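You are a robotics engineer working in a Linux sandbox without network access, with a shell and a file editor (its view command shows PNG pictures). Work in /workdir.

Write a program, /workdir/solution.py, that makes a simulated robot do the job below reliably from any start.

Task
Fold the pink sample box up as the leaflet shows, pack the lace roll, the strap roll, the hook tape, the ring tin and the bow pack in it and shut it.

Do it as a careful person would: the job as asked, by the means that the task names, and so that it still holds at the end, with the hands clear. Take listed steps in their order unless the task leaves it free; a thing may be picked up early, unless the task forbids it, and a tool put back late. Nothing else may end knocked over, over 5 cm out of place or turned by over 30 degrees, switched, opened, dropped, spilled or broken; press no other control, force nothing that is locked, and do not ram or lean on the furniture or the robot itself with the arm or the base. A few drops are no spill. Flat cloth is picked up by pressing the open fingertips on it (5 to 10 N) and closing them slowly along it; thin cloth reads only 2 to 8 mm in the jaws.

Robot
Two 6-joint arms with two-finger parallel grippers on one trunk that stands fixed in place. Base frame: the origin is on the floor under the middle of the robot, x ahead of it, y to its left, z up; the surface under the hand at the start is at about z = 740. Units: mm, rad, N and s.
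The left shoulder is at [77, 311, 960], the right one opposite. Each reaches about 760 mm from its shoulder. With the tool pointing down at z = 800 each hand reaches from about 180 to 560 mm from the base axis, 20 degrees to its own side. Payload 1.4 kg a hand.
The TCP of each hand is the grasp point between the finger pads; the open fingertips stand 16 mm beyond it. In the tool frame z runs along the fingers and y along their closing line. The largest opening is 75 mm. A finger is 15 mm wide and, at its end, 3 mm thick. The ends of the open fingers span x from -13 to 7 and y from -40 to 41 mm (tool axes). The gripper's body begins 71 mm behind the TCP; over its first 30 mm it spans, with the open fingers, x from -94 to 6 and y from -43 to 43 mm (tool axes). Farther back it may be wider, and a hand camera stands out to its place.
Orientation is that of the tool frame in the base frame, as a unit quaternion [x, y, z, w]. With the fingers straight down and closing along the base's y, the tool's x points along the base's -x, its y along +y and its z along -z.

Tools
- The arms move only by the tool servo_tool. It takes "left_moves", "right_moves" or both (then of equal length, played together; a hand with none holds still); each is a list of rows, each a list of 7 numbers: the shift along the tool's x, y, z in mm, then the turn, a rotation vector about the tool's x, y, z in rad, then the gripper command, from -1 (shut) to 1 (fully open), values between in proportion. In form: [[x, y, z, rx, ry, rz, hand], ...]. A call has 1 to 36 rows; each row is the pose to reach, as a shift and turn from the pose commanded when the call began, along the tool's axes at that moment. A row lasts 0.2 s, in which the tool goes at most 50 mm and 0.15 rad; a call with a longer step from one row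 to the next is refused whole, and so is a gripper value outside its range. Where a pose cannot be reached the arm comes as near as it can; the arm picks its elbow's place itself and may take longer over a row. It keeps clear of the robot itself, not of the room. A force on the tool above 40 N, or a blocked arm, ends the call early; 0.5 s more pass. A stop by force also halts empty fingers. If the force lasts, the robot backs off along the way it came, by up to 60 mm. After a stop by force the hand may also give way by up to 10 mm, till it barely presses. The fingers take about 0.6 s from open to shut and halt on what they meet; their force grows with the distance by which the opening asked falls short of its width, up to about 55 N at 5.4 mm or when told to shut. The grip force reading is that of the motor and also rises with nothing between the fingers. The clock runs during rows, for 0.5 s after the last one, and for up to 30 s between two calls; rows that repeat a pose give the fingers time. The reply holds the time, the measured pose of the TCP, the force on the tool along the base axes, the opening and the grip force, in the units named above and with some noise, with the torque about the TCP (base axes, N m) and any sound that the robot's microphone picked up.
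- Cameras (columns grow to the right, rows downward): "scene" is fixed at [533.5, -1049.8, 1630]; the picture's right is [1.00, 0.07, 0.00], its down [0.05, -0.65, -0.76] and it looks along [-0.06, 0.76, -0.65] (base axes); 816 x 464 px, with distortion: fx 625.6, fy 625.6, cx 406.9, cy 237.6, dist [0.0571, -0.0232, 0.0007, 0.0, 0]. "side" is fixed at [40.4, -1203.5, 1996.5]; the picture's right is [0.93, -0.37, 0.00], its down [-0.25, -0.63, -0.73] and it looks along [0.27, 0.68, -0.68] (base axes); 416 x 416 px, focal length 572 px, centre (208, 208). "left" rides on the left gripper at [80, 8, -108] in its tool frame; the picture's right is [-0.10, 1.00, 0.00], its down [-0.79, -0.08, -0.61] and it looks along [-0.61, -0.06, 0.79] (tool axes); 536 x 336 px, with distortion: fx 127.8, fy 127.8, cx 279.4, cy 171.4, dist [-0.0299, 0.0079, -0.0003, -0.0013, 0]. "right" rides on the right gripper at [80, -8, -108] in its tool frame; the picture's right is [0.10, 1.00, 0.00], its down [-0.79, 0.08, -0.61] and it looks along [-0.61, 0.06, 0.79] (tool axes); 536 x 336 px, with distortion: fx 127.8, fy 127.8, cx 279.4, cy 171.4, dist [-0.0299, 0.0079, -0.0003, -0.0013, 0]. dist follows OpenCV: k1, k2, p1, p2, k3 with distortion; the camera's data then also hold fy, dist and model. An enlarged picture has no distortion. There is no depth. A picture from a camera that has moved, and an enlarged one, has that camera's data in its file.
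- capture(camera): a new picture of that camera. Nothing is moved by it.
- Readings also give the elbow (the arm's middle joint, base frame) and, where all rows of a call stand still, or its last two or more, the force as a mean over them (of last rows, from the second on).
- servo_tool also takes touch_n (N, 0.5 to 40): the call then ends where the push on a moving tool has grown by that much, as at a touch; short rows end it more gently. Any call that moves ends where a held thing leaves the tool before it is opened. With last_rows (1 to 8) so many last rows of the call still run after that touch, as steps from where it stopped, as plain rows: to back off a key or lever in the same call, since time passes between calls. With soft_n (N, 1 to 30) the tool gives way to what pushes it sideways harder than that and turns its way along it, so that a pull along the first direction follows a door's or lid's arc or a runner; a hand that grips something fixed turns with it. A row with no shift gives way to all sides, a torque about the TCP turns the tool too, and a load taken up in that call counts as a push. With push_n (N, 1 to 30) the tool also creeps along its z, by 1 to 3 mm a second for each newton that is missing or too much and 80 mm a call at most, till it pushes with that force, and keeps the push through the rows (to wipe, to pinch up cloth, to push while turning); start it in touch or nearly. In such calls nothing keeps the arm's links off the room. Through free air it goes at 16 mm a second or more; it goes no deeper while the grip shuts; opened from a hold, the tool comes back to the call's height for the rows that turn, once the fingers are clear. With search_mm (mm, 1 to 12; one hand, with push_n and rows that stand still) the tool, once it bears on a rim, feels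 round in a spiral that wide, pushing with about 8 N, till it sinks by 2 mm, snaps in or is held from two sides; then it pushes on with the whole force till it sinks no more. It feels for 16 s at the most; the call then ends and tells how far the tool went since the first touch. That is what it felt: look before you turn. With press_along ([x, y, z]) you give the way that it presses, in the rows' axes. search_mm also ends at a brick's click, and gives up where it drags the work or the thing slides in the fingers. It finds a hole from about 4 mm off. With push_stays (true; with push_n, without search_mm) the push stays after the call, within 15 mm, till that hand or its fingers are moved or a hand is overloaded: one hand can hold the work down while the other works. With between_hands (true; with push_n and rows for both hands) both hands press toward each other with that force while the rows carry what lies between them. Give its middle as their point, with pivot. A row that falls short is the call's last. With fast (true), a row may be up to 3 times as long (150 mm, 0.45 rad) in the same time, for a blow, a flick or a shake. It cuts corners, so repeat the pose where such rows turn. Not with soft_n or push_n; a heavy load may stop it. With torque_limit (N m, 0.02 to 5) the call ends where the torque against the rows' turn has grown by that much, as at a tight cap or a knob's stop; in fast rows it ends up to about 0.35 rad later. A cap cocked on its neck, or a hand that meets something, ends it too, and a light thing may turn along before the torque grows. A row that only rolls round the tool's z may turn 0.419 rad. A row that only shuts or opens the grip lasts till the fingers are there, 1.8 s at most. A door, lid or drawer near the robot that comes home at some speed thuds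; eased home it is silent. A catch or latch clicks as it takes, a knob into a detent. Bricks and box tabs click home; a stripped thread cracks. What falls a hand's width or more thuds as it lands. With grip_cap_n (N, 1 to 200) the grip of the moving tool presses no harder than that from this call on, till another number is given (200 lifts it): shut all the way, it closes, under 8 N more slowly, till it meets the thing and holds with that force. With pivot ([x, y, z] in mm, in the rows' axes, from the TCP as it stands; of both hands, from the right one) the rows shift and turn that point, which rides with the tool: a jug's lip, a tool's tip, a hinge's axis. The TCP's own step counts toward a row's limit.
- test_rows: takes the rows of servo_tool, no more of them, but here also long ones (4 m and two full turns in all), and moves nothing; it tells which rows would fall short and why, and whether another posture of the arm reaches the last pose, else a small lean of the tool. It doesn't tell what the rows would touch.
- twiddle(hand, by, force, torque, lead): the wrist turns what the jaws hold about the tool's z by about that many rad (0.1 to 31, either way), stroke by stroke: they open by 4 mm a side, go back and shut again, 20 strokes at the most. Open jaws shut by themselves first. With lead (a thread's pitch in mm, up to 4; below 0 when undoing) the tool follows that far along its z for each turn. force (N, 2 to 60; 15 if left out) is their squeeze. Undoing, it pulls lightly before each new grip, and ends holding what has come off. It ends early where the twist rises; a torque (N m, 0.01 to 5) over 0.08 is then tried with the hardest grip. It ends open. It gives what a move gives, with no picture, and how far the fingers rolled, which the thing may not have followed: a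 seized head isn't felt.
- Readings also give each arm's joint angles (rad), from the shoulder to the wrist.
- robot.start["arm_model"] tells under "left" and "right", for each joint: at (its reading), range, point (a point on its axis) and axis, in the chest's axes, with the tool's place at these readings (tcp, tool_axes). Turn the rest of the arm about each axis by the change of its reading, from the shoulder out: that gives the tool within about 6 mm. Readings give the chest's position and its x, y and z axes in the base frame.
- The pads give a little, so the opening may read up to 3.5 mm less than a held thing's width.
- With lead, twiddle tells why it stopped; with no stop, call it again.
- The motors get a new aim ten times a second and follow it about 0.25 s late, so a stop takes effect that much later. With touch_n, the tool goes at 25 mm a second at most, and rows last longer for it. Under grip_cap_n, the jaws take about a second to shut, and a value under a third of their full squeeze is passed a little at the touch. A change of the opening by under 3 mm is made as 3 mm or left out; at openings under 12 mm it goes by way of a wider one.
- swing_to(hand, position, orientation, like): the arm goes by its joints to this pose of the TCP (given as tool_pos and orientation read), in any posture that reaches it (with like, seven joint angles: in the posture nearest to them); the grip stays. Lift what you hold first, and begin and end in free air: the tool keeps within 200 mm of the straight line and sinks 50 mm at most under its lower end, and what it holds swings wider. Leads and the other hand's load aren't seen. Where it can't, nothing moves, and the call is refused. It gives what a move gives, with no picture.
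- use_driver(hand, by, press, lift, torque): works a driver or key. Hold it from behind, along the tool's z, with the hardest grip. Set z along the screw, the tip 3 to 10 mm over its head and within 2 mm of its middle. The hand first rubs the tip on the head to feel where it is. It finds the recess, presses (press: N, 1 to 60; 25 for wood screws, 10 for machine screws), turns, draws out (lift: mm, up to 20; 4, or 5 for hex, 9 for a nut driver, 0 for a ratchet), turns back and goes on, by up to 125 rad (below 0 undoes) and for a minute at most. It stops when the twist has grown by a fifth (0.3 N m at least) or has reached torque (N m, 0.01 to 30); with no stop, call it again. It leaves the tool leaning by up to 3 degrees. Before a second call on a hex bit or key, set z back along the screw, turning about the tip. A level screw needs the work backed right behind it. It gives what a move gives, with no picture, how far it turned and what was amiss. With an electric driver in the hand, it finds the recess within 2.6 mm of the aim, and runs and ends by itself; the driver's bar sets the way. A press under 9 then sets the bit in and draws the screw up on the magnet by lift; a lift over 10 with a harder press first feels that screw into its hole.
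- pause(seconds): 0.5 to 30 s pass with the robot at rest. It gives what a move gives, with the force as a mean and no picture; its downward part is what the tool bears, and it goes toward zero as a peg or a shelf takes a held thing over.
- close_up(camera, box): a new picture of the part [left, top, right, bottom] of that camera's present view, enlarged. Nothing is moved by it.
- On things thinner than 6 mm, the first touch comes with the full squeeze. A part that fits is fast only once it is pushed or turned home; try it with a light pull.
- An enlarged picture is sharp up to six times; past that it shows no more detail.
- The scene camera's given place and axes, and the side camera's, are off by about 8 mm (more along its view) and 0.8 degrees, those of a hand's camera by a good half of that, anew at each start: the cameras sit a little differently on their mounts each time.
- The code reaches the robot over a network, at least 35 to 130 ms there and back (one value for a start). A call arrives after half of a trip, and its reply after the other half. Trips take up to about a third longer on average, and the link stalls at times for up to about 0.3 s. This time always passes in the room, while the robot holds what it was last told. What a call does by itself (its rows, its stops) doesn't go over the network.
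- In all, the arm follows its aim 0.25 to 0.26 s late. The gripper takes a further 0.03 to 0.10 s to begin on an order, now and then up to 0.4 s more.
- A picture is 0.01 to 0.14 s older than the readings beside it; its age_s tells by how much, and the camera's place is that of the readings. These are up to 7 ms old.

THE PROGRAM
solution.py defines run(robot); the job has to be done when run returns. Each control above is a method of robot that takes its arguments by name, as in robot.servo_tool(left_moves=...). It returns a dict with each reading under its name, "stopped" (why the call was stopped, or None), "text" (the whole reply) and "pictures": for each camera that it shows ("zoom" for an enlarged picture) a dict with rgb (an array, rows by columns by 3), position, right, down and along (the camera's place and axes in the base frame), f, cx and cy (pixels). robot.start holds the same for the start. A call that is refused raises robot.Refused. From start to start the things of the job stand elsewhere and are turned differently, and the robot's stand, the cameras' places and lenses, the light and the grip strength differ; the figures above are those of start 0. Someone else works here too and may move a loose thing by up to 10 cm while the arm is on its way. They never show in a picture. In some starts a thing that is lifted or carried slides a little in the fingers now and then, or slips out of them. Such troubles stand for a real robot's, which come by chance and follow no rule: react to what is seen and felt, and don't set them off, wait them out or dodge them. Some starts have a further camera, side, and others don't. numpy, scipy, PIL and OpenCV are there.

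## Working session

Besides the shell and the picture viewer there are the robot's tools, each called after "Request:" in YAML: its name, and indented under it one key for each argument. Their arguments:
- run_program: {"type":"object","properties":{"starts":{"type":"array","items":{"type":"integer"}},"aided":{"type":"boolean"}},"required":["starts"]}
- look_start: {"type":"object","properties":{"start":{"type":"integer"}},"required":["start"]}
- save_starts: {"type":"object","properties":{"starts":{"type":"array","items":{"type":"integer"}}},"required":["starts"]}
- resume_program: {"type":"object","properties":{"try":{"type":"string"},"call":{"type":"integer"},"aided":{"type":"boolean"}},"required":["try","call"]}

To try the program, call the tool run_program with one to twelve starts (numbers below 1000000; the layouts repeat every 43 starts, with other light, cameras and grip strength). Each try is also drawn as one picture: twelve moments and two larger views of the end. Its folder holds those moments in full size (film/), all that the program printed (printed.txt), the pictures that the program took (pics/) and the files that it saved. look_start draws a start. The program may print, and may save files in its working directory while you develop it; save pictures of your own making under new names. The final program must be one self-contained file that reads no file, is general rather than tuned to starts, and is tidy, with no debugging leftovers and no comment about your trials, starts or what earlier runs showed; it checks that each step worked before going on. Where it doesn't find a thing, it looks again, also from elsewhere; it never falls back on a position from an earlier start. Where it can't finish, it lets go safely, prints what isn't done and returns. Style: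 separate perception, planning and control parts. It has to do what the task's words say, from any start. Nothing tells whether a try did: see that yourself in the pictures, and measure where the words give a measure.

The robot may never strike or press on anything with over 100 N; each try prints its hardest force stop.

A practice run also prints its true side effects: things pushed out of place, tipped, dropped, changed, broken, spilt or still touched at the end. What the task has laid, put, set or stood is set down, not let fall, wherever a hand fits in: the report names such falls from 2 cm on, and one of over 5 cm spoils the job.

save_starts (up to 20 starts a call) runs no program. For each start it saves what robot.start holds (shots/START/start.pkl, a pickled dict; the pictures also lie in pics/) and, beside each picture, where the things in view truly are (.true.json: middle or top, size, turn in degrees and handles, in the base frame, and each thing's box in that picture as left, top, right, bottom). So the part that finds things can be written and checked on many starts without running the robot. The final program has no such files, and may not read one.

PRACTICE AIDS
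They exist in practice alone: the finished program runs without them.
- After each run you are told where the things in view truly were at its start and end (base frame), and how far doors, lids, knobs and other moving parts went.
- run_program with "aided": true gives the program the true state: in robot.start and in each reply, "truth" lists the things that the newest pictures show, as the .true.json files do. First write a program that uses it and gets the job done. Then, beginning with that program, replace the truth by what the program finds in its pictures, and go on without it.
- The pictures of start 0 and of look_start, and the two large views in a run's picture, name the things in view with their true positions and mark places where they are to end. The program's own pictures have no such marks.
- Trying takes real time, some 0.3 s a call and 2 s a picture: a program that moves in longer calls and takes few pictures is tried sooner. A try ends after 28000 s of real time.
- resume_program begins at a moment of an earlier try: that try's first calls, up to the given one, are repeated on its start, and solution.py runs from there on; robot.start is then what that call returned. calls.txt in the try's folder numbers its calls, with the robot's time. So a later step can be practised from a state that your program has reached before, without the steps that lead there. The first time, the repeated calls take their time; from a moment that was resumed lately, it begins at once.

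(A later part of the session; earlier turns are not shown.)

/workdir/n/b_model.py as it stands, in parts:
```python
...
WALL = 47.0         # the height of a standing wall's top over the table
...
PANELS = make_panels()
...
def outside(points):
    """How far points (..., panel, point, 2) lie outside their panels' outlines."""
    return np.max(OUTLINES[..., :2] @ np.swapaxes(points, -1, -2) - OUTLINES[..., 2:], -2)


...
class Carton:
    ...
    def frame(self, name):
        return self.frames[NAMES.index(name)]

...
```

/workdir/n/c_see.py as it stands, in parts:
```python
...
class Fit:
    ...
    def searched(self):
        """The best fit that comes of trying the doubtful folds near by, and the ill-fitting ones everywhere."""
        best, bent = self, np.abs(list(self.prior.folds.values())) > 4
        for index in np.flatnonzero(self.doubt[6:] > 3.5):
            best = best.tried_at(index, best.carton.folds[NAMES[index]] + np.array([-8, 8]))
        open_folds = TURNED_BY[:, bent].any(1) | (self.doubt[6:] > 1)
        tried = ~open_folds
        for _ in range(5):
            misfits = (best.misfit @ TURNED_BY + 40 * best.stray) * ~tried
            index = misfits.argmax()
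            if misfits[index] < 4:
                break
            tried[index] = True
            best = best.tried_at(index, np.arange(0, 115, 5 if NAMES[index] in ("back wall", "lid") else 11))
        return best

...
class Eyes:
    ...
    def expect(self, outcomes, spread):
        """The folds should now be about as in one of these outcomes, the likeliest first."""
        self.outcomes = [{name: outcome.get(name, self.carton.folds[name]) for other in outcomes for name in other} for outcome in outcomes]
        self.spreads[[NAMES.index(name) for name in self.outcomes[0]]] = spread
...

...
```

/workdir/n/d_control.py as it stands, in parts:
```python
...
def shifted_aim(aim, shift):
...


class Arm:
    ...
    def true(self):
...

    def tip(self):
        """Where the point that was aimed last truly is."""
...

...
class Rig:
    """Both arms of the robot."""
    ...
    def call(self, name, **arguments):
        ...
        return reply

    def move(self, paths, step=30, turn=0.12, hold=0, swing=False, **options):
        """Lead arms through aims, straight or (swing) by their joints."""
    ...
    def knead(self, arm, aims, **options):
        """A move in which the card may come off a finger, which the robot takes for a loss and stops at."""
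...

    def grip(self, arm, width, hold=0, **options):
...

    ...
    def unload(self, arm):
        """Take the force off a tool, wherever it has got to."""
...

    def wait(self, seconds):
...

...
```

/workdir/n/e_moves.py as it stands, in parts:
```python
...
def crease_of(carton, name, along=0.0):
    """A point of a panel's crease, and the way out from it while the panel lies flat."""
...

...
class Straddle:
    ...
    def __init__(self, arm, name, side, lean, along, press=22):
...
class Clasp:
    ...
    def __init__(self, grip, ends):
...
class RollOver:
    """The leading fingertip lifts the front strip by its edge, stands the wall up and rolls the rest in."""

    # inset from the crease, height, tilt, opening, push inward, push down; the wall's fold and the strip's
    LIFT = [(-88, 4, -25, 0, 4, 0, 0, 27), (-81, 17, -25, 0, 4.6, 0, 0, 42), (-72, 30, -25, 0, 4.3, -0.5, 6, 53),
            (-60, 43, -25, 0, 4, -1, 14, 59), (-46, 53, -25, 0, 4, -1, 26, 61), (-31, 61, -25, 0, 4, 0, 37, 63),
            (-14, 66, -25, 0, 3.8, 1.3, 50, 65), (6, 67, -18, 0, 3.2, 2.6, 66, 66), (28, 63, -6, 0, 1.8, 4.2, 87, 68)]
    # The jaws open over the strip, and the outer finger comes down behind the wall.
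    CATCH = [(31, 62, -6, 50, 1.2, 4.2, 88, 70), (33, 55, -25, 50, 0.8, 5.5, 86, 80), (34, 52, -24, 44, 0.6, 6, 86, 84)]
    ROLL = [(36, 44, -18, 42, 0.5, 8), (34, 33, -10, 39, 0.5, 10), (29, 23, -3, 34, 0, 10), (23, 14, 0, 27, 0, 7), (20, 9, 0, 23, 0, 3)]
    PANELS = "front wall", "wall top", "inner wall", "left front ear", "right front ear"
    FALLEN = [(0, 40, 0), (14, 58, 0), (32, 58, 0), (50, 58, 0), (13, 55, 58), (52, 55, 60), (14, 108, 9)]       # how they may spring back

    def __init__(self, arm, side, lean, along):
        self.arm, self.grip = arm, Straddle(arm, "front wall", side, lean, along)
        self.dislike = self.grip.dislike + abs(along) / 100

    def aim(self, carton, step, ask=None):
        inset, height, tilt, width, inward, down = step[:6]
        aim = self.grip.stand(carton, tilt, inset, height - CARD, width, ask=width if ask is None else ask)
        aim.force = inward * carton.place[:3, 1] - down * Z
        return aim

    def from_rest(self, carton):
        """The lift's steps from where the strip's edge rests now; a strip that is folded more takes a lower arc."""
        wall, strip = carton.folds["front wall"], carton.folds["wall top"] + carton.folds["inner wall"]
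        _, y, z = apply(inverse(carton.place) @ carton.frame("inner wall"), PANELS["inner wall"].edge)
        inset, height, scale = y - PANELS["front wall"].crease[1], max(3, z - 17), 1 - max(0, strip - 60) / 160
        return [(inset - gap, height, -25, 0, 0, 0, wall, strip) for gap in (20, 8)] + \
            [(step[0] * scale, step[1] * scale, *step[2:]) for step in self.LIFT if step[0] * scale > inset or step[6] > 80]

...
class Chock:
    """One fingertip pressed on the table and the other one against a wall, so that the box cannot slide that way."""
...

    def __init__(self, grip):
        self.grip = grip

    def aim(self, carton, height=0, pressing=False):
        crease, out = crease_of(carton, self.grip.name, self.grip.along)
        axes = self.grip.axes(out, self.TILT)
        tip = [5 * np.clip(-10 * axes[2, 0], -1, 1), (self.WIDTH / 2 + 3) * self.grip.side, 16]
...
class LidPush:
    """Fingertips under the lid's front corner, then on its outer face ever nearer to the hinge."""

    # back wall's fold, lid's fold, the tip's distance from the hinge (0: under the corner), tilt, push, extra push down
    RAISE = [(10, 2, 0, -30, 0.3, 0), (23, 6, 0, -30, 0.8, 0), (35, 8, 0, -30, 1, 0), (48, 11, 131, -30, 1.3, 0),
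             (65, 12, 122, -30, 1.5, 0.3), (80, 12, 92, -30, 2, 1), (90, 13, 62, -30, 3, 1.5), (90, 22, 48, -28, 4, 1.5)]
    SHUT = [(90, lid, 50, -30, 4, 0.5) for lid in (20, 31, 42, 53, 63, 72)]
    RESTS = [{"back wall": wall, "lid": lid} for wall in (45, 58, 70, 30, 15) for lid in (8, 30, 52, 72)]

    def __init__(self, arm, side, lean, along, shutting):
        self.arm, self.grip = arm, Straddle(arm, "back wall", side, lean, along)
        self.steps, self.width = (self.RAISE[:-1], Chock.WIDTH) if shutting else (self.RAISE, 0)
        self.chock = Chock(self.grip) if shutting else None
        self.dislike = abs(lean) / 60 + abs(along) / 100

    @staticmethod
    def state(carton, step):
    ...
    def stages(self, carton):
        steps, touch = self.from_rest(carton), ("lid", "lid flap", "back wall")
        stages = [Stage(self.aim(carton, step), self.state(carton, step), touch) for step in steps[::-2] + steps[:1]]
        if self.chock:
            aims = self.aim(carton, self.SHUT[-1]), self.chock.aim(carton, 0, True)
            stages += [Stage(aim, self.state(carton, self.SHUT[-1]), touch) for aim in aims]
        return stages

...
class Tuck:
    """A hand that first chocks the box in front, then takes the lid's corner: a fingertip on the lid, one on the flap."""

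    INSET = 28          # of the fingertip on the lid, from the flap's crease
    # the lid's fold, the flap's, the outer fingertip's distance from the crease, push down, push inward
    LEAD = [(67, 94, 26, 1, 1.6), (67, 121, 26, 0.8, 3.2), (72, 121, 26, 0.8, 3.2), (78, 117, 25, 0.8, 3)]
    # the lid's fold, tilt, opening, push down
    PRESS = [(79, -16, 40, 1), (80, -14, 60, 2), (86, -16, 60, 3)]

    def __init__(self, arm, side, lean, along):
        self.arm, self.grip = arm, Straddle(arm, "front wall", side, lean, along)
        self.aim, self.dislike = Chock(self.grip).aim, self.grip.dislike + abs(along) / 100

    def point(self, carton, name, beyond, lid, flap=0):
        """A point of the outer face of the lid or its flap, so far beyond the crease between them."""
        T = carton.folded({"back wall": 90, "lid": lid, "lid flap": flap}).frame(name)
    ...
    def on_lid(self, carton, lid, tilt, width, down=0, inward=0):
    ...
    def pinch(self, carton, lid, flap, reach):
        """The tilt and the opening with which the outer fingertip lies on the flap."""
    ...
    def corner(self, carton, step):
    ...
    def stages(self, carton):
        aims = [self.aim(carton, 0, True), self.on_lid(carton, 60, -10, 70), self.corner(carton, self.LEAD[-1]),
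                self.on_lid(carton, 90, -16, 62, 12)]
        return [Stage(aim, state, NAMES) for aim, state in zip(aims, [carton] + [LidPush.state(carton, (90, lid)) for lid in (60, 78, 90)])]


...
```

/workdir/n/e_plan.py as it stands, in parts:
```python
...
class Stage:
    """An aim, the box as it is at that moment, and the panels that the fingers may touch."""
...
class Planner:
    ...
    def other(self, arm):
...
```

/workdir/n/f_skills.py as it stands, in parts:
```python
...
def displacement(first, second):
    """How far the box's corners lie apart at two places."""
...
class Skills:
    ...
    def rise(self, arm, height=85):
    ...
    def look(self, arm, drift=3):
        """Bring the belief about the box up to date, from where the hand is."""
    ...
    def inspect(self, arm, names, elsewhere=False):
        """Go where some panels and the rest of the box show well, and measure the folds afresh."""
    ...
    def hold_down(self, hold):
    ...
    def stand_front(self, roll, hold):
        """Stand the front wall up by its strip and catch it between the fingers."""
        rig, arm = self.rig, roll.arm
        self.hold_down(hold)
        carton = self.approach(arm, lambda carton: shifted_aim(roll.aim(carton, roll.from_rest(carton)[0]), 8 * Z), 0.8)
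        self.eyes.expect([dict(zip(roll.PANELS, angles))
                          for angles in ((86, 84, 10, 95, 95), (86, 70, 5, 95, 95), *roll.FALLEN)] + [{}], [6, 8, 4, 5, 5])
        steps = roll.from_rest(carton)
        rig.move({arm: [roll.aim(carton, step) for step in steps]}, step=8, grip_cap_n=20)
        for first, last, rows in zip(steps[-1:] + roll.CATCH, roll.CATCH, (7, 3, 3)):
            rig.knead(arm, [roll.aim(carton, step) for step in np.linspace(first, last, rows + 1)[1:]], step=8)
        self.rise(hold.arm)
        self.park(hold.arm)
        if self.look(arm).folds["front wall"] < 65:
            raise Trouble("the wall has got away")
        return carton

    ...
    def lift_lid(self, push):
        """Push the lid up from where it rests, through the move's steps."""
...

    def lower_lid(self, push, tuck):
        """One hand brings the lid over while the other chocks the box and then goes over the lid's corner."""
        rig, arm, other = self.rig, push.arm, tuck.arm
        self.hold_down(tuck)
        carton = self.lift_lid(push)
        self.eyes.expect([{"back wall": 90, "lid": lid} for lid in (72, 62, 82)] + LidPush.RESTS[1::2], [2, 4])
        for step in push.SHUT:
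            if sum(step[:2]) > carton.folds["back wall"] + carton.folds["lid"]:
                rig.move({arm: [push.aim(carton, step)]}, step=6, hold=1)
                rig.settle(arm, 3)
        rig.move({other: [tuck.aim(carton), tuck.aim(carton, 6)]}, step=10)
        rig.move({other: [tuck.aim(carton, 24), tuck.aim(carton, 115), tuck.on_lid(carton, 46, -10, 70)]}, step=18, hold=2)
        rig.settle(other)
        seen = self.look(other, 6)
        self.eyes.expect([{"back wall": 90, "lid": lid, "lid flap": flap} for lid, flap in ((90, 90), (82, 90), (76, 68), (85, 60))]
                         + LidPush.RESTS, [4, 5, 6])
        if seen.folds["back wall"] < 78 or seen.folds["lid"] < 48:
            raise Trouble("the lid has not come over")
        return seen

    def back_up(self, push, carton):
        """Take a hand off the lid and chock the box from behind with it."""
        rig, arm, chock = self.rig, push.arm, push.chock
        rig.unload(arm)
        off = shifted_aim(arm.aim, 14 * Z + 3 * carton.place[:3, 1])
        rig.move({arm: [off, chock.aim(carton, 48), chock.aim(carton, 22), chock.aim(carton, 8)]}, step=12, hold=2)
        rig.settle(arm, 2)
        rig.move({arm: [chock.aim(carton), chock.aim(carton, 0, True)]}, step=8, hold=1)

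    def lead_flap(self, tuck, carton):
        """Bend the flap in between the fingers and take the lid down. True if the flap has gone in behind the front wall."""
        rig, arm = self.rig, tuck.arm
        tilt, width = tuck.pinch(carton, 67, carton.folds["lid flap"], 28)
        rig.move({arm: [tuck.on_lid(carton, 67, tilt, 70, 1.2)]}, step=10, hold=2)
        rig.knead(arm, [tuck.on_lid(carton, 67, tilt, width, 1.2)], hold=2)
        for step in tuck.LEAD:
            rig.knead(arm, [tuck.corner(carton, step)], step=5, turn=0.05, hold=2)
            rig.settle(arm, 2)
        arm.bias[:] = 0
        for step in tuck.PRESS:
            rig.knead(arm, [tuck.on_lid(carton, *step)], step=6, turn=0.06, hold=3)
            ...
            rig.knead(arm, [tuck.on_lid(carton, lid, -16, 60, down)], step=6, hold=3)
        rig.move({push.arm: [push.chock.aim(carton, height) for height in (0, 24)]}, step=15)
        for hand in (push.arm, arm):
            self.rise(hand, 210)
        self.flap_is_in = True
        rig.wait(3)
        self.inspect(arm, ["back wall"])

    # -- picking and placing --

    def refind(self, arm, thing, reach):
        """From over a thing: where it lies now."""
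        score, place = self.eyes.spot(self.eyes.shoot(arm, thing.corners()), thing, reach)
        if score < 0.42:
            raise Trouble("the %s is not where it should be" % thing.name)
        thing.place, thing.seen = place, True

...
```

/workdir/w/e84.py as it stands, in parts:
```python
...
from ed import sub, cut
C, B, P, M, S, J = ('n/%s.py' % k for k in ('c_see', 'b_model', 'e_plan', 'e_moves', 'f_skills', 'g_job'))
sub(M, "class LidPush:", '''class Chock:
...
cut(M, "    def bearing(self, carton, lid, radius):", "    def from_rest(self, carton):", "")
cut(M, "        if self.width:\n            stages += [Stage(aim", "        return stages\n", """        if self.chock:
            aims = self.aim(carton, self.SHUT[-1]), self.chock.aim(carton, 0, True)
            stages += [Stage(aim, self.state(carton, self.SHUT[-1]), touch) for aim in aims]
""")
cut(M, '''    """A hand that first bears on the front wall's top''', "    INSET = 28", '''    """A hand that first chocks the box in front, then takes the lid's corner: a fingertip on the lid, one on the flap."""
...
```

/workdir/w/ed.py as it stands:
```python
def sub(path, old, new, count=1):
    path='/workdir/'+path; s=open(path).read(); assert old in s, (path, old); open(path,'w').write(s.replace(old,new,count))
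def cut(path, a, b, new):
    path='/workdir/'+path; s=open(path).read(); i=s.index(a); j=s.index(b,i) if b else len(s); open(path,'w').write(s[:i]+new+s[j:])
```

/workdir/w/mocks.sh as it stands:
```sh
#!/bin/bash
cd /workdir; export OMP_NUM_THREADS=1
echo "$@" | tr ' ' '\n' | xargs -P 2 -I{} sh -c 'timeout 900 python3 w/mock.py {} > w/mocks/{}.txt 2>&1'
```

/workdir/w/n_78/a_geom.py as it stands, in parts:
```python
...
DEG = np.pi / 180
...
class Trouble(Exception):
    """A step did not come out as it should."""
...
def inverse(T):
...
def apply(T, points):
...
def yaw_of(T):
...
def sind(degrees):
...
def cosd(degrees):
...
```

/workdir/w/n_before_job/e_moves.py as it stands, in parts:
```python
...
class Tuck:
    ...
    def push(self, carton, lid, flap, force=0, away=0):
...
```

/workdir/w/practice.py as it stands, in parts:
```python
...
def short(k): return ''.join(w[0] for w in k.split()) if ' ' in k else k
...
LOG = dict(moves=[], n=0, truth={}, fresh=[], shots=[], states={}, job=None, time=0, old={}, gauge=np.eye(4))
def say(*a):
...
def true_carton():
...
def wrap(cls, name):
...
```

View /workdir/w/m.png

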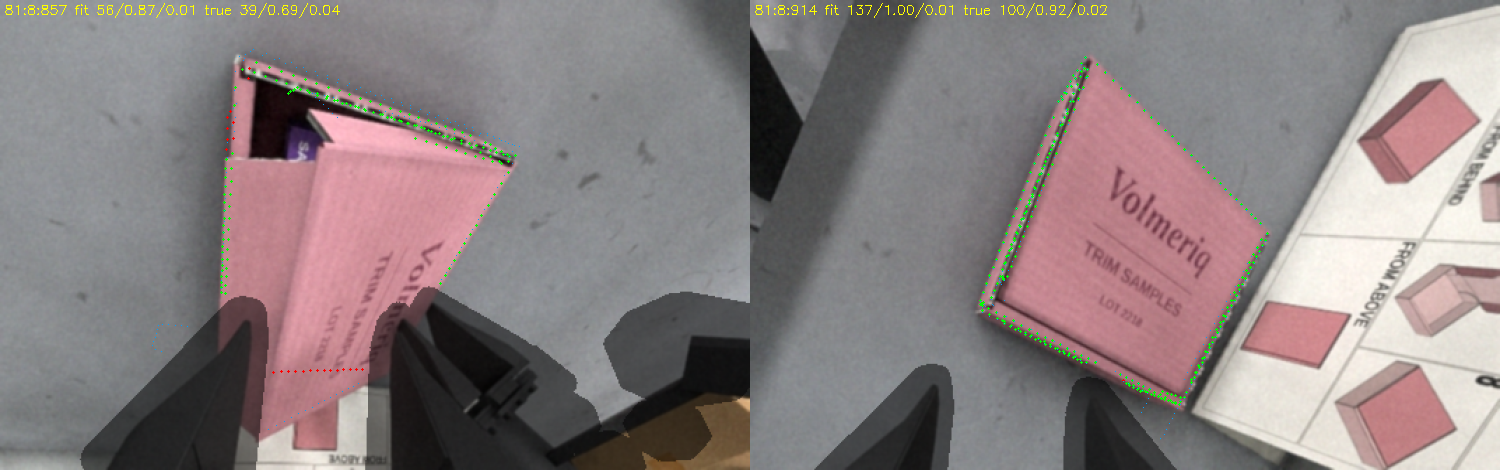

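```bash
cd /workdir; cat > w/e85.py <<'EOF'
import sys; sys.path.insert(0, '/workdir/w')
from ed import sub, cut
C, B, P, M, S, J = ('n/%s.py' % k for k in ('c_see', 'b_model', 'e_plan', 'e_moves', 'f_skills', 'g_job'))
sub(M, """    def __init__(self, grip):
        self.grip = grip

    def aim(self, carton, height=0, pressing=False):
        crease, out = crease_of(carton, self.grip.name, self.grip.along)
""", """    def __init__(self, grip, facing=None):
        \"\"\"The hand is turned as for one grip, and stands in line with another at the opposite wall.\"\"\"
        self.arm, self.grip, self.along = grip.arm, grip, -facing.along if facing else 0

    def aim(self, carton, height=0, pressing=False):
        crease, out = crease_of(carton, self.grip.name, self.along)
""")
sub(M, "    SHUT = [(90, lid, 50, -30, 4, 0.5) for lid in (20, 31, 42, 53, 63, 72)]\n",
       "    SHUT = [(90, lid, 52, -30, 4, 0) for lid in (20, 31, 42, 52, 60)]\n"
       "    BEAR = (90, 63, 50, -30, 3.5, 5)            # the rear fingertip comes to bear on the hinge\n")
sub(M, "        self.chock = Chock(self.grip) if shutting else None\n", "")
sub(M, """        if self.chock:
            aims = self.aim(carton, self.SHUT[-1]), self.chock.aim(carton, 0, True)
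            stages += [Stage(aim, self.state(carton, self.SHUT[-1]), touch) for aim in aims]
""", """        if self.width:
            aims = self.aim(carton, self.BEAR), Chock(self.grip).aim(carton, 0, True)
            stages += [Stage(aim, self.state(carton, self.BEAR), touch) for aim in aims]
""")
sub(M, "        self.aim, self.dislike = Chock(self.grip).aim, self.grip.dislike + abs(along) / 100\n", "        self.dislike = self.grip.dislike + abs(along) / 100\n")
sub(M, "aims = [self.aim(carton, 0, True), self.on_lid(carton, 60, -10, 70)", "aims = [Chock(self.grip).aim(carton, 0, True), self.on_lid(carton, 60, -10, 70)")
sub(M, "self.on_lid(carton, 90, -16, 62, 12)]", "self.on_lid(carton, *self.PRESS[-1])]")
sub(M, "LEAD = [(67, 94, 26, 1, 1.6), (67, 121, 26, 0.8, 3.2), (72, 121, 26, 0.8, 3.2), (78, 117, 25, 0.8, 3)]", "LEAD = [(67, 96, 26, 1, 1.6), (67, 129, 26, 0.8, 3.2), (72, 129, 26, 0.8, 3.2), (78, 124, 25, 0.8, 3)]")
sub(M, "PRESS = [(79, -16, 40, 1), (80, -14, 60, 2), (86, -16, 60, 3)]", "PRESS = [(79, -16, 40, 1), (80, -14, 60, 2), (85, -16, 60, 3), (88, -16, 60, 3.5), (90, -16, 60, 5)]")
sub(M, """    # The jaws open over the strip""", """    # A curled strip stays between the open jaws while the outer finger lifts the wall.
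    CARRY = [(inset, height, -25, 75, 5.5 * sind(wall), -5.5 * cosd(wall), wall, 100)
             for inset, height, wall in ((27, 35, 14), (32, 46, 30), (42, 59, 50), (54, 66, 70), (65, 68, 88))]
    # The jaws open over the strip""")
sub(M, """        aim.force = inward * carton.place[:3, 1] - down * Z
""", """        aim.force, aim.tip = inward * carton.place[:3, 1] - down * Z, aim.tip * [1, -1 if width > 70 else 1, 1]
""")
sub(M, """        _, y, z = apply(inverse(carton.place) @ carton.frame("inner wall")""", """        if strip > 85:
            steps = [step for step in self.CARRY if step[6] > min(wall, 80) - 10]
            return [(steps[0][0] - gap, steps[0][1], -25, 75, 0, 0, wall, strip) for gap in (26, 12)] + steps
        _, y, z = apply(inverse(carton.place) @ carton.frame("inner wall")""")
sub(S, """        for first, last, rows in zip(steps[-1:] + roll.CATCH, roll.CATCH, (7, 3, 3)):""", """        catch = roll.CATCH[-1:] if steps[-1] in roll.CARRY else roll.CATCH
        for first, last, rows in zip(steps[-1:] + catch, catch, (7, 3, 3)):""")
cut(S, "    def lower_lid(self, push, tuck):", "    # -- picking and placing --", '''    def lower_lid(self, push, tuck):
        """One hand brings the lid over while the other chocks the box and then goes over the lid's corner."""
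        rig, arm, chock = self.rig, push.arm, Chock(tuck.grip, push.grip)
        self.hold_down(chock)
        carton = self.lift_lid(push)
        self.eyes.expect([{"back wall": 90, "lid": lid} for lid in (62, 72, 82)] + LidPush.RESTS[1::4], [2, 4])
        for step in push.SHUT:
            if sum(step[:2]) > carton.folds["back wall"] + carton.folds["lid"]:
                rig.move({arm: [push.aim(carton, step)]}, step=6, hold=1)
                rig.settle(arm, 3.5)
        rig.move({arm: [push.aim(carton, push.BEAR)]}, step=6, hold=1)
        rig.move({chock.arm: [chock.aim(carton), chock.aim(carton, 6)]}, step=10)
        rig.move({chock.arm: [chock.aim(carton, 24), chock.aim(carton, 115), tuck.on_lid(carton, 46, -10, 70)]}, step=18, hold=2)
        seen = self.look(chock.arm, 6)
        self.eyes.expect([{"back wall": 90, "lid": lid, "lid flap": flap} for lid, flap in ((90, 90), (82, 90), (76, 66))] + LidPush.RESTS,
                         [4, 5, 6])
        if seen.folds["back wall"] + seen.folds["lid"] < 130 or displacement(carton.place, seen.place) > 35:
            raise Trouble("the lid has not come over")
        return seen

    def back_up(self, chock, carton):
        """Take a hand off the lid and chock the box from behind with it."""
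        rig, arm = self.rig, chock.arm
        rig.unload(arm)
        off = shifted_aim(arm.aim, 14 * Z + 3 * carton.place[:3, 1])
        rig.move({arm: [off] + [chock.aim(carton, height) for height in (48, 22, 8)]}, step=12, hold=2)
        rig.settle(arm, 2)
        rig.move({arm: [chock.aim(carton), chock.aim(carton, 0, True)]}, step=8, hold=1)

    def lead_flap(self, tuck, carton, tilt, width):
        """Bend the flap in between the fingers and take the lid down. True if it has gone home, which it cannot with the flap outside."""
        rig, arm = self.rig, tuck.arm
        rig.move({arm: [tuck.on_lid(carton, 67, tilt, 70, 1.2)]}, step=10, hold=1)
        rig.knead(arm, [tuck.on_lid(carton, 67, tilt, opening, 1.2) for opening in np.linspace(70, width, 6)], hold=1)
        for step in tuck.LEAD:
            rig.knead(arm, [tuck.corner(carton, step)], step=5, turn=0.05, hold=2)
            rig.settle(arm, 2)
        arm.bias[:] = 0
        for step in tuck.PRESS:
            if arm.tip()[2] > self.room.height + WALL + 2:
                rig.knead(arm, [tuck.on_lid(carton, *step)], step=6, turn=0.06, hold=3)
        return arm.tip()[2] < self.room.height + WALL + 6

    def shut_lid(self, push, tuck):
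        """Take the lid over by its corner, lead the flap down behind the front wall and press the lid home."""
        rig, arm, chock, self.flap_is_in = self.rig, tuck.arm, Chock(push.grip, tuck.grip), False
        flap, carton = self.carton.folds["lid flap"], self.lower_lid(push, tuck)
        tilt, width = tuck.pinch(carton, 67, np.clip(flap, 55, 70), 28)
        rig.move({arm: [tuck.on_lid(carton, 54, tilt, 70), tuck.on_lid(carton, 66, tilt, 70, 1.2)]}, step=10, hold=2)
        self.back_up(chock, carton)
        if not any(self.lead_flap(tuck, carton, tilt, width) for _ in range(3)):
            raise Trouble("the flap does not go in")
        rig.move({chock.arm: [chock.aim(carton, height) for height in (0, 24)]}, step=15)
        for hand in (chock.arm, arm):
            self.rise(hand, 210)
        self.flap_is_in = True
        rig.wait(3)
        self.inspect(arm, ["back wall"])

''')
sub(J, """        for _ in range(5):
            if thing.packed:
                return
""", """        for attempt in range(5):
            if thing.packed:
                return
            planner.whim = 0.4 * (attempt > 1)
""")
EOF
python3 w/e85.py && bash w/mocks.sh 3 5; tail -n 3 w/mocks/3.txt w/mocks/5.txt | cut -c1-200; cat > w/peeps.py <<'EOF'

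def peep(a, tag, names):
    """Cheap: some true folds, the tip by the readings, the felt force."""
    LOG['job'].rig.call('close_up', camera=a.side, box=[100, 0, 436, 200])
    t = true_carton(); T = LOG['truth']
    if not t: return
    P = inverse(t.place)
    say('    ', tag, a.side[0], (apply(P @ a.true(), a.aim.tip) + [0, 81.6, 0]).round(), 'w%.1f/%.0f' % (a.width, a.squeeze),
        ' '.join('%s=%.0f%s' % (short(k), T[k]['now'], '' if k in LOG['fresh'] else '?') for k in names), t.place[:2, 3].round(), round(yaw_of(t.place) / DEG))
@wrap(Skills, 'seat_tabs')
def _(old, self, roll, carton):
    peep(roll.arm, 'rolled', RollOver.PANELS); old(self, roll, carton); peep(roll.arm, 'seated', RollOver.PANELS[:3])
LIDS = 'back wall', 'lid', 'lid flap', 'left lid wing', 'right lid wing'
@wrap(Skills, 'back_up')
def _(old, self, chock, carton):
    peep(self.rig.other(chock.arm), 'over', LIDS); old(self, chock, carton)
@wrap(Skills, 'lead_flap')
def _(old, self, tuck, *a):
    settle = Rig.settle
    def spy(rig, arm, tolerance): settle(rig, arm, tolerance); peep(arm, 'lead', LIDS[:3])
    Rig.settle = spy
    try: r = old(self, tuck, *a)
    finally: Rig.settle = settle
    peep(tuck.arm, 'pressed %s' % r, LIDS); return r
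EOF
python3 w/mk.py w/peeps.py
```

```text
==> w/mocks/3.txt <==
827/1666s == state: shutting the lid
827/1666s >> shut_lid LidPush(r name=back wall side=-1 lean=8 along=-25) Tuck(l name=front wall side=1 lean=0 along=-30) cost 1.6
cpu 67.79363107681274 calls 893 looks 108

==> w/mocks/5.txt <==
805/1637s >> draw Clasp(l name=right side side=-1 lean=0 along=0) cost 0.2
819/1663s >> shut_lid LidPush(r name=back wall side=-1 lean=8 along=-25) Tuck(l name=front wall side=1 lean=0 along=-30) cost 1.7
cpu 110.01766467094421 calls 879 looks 110
```

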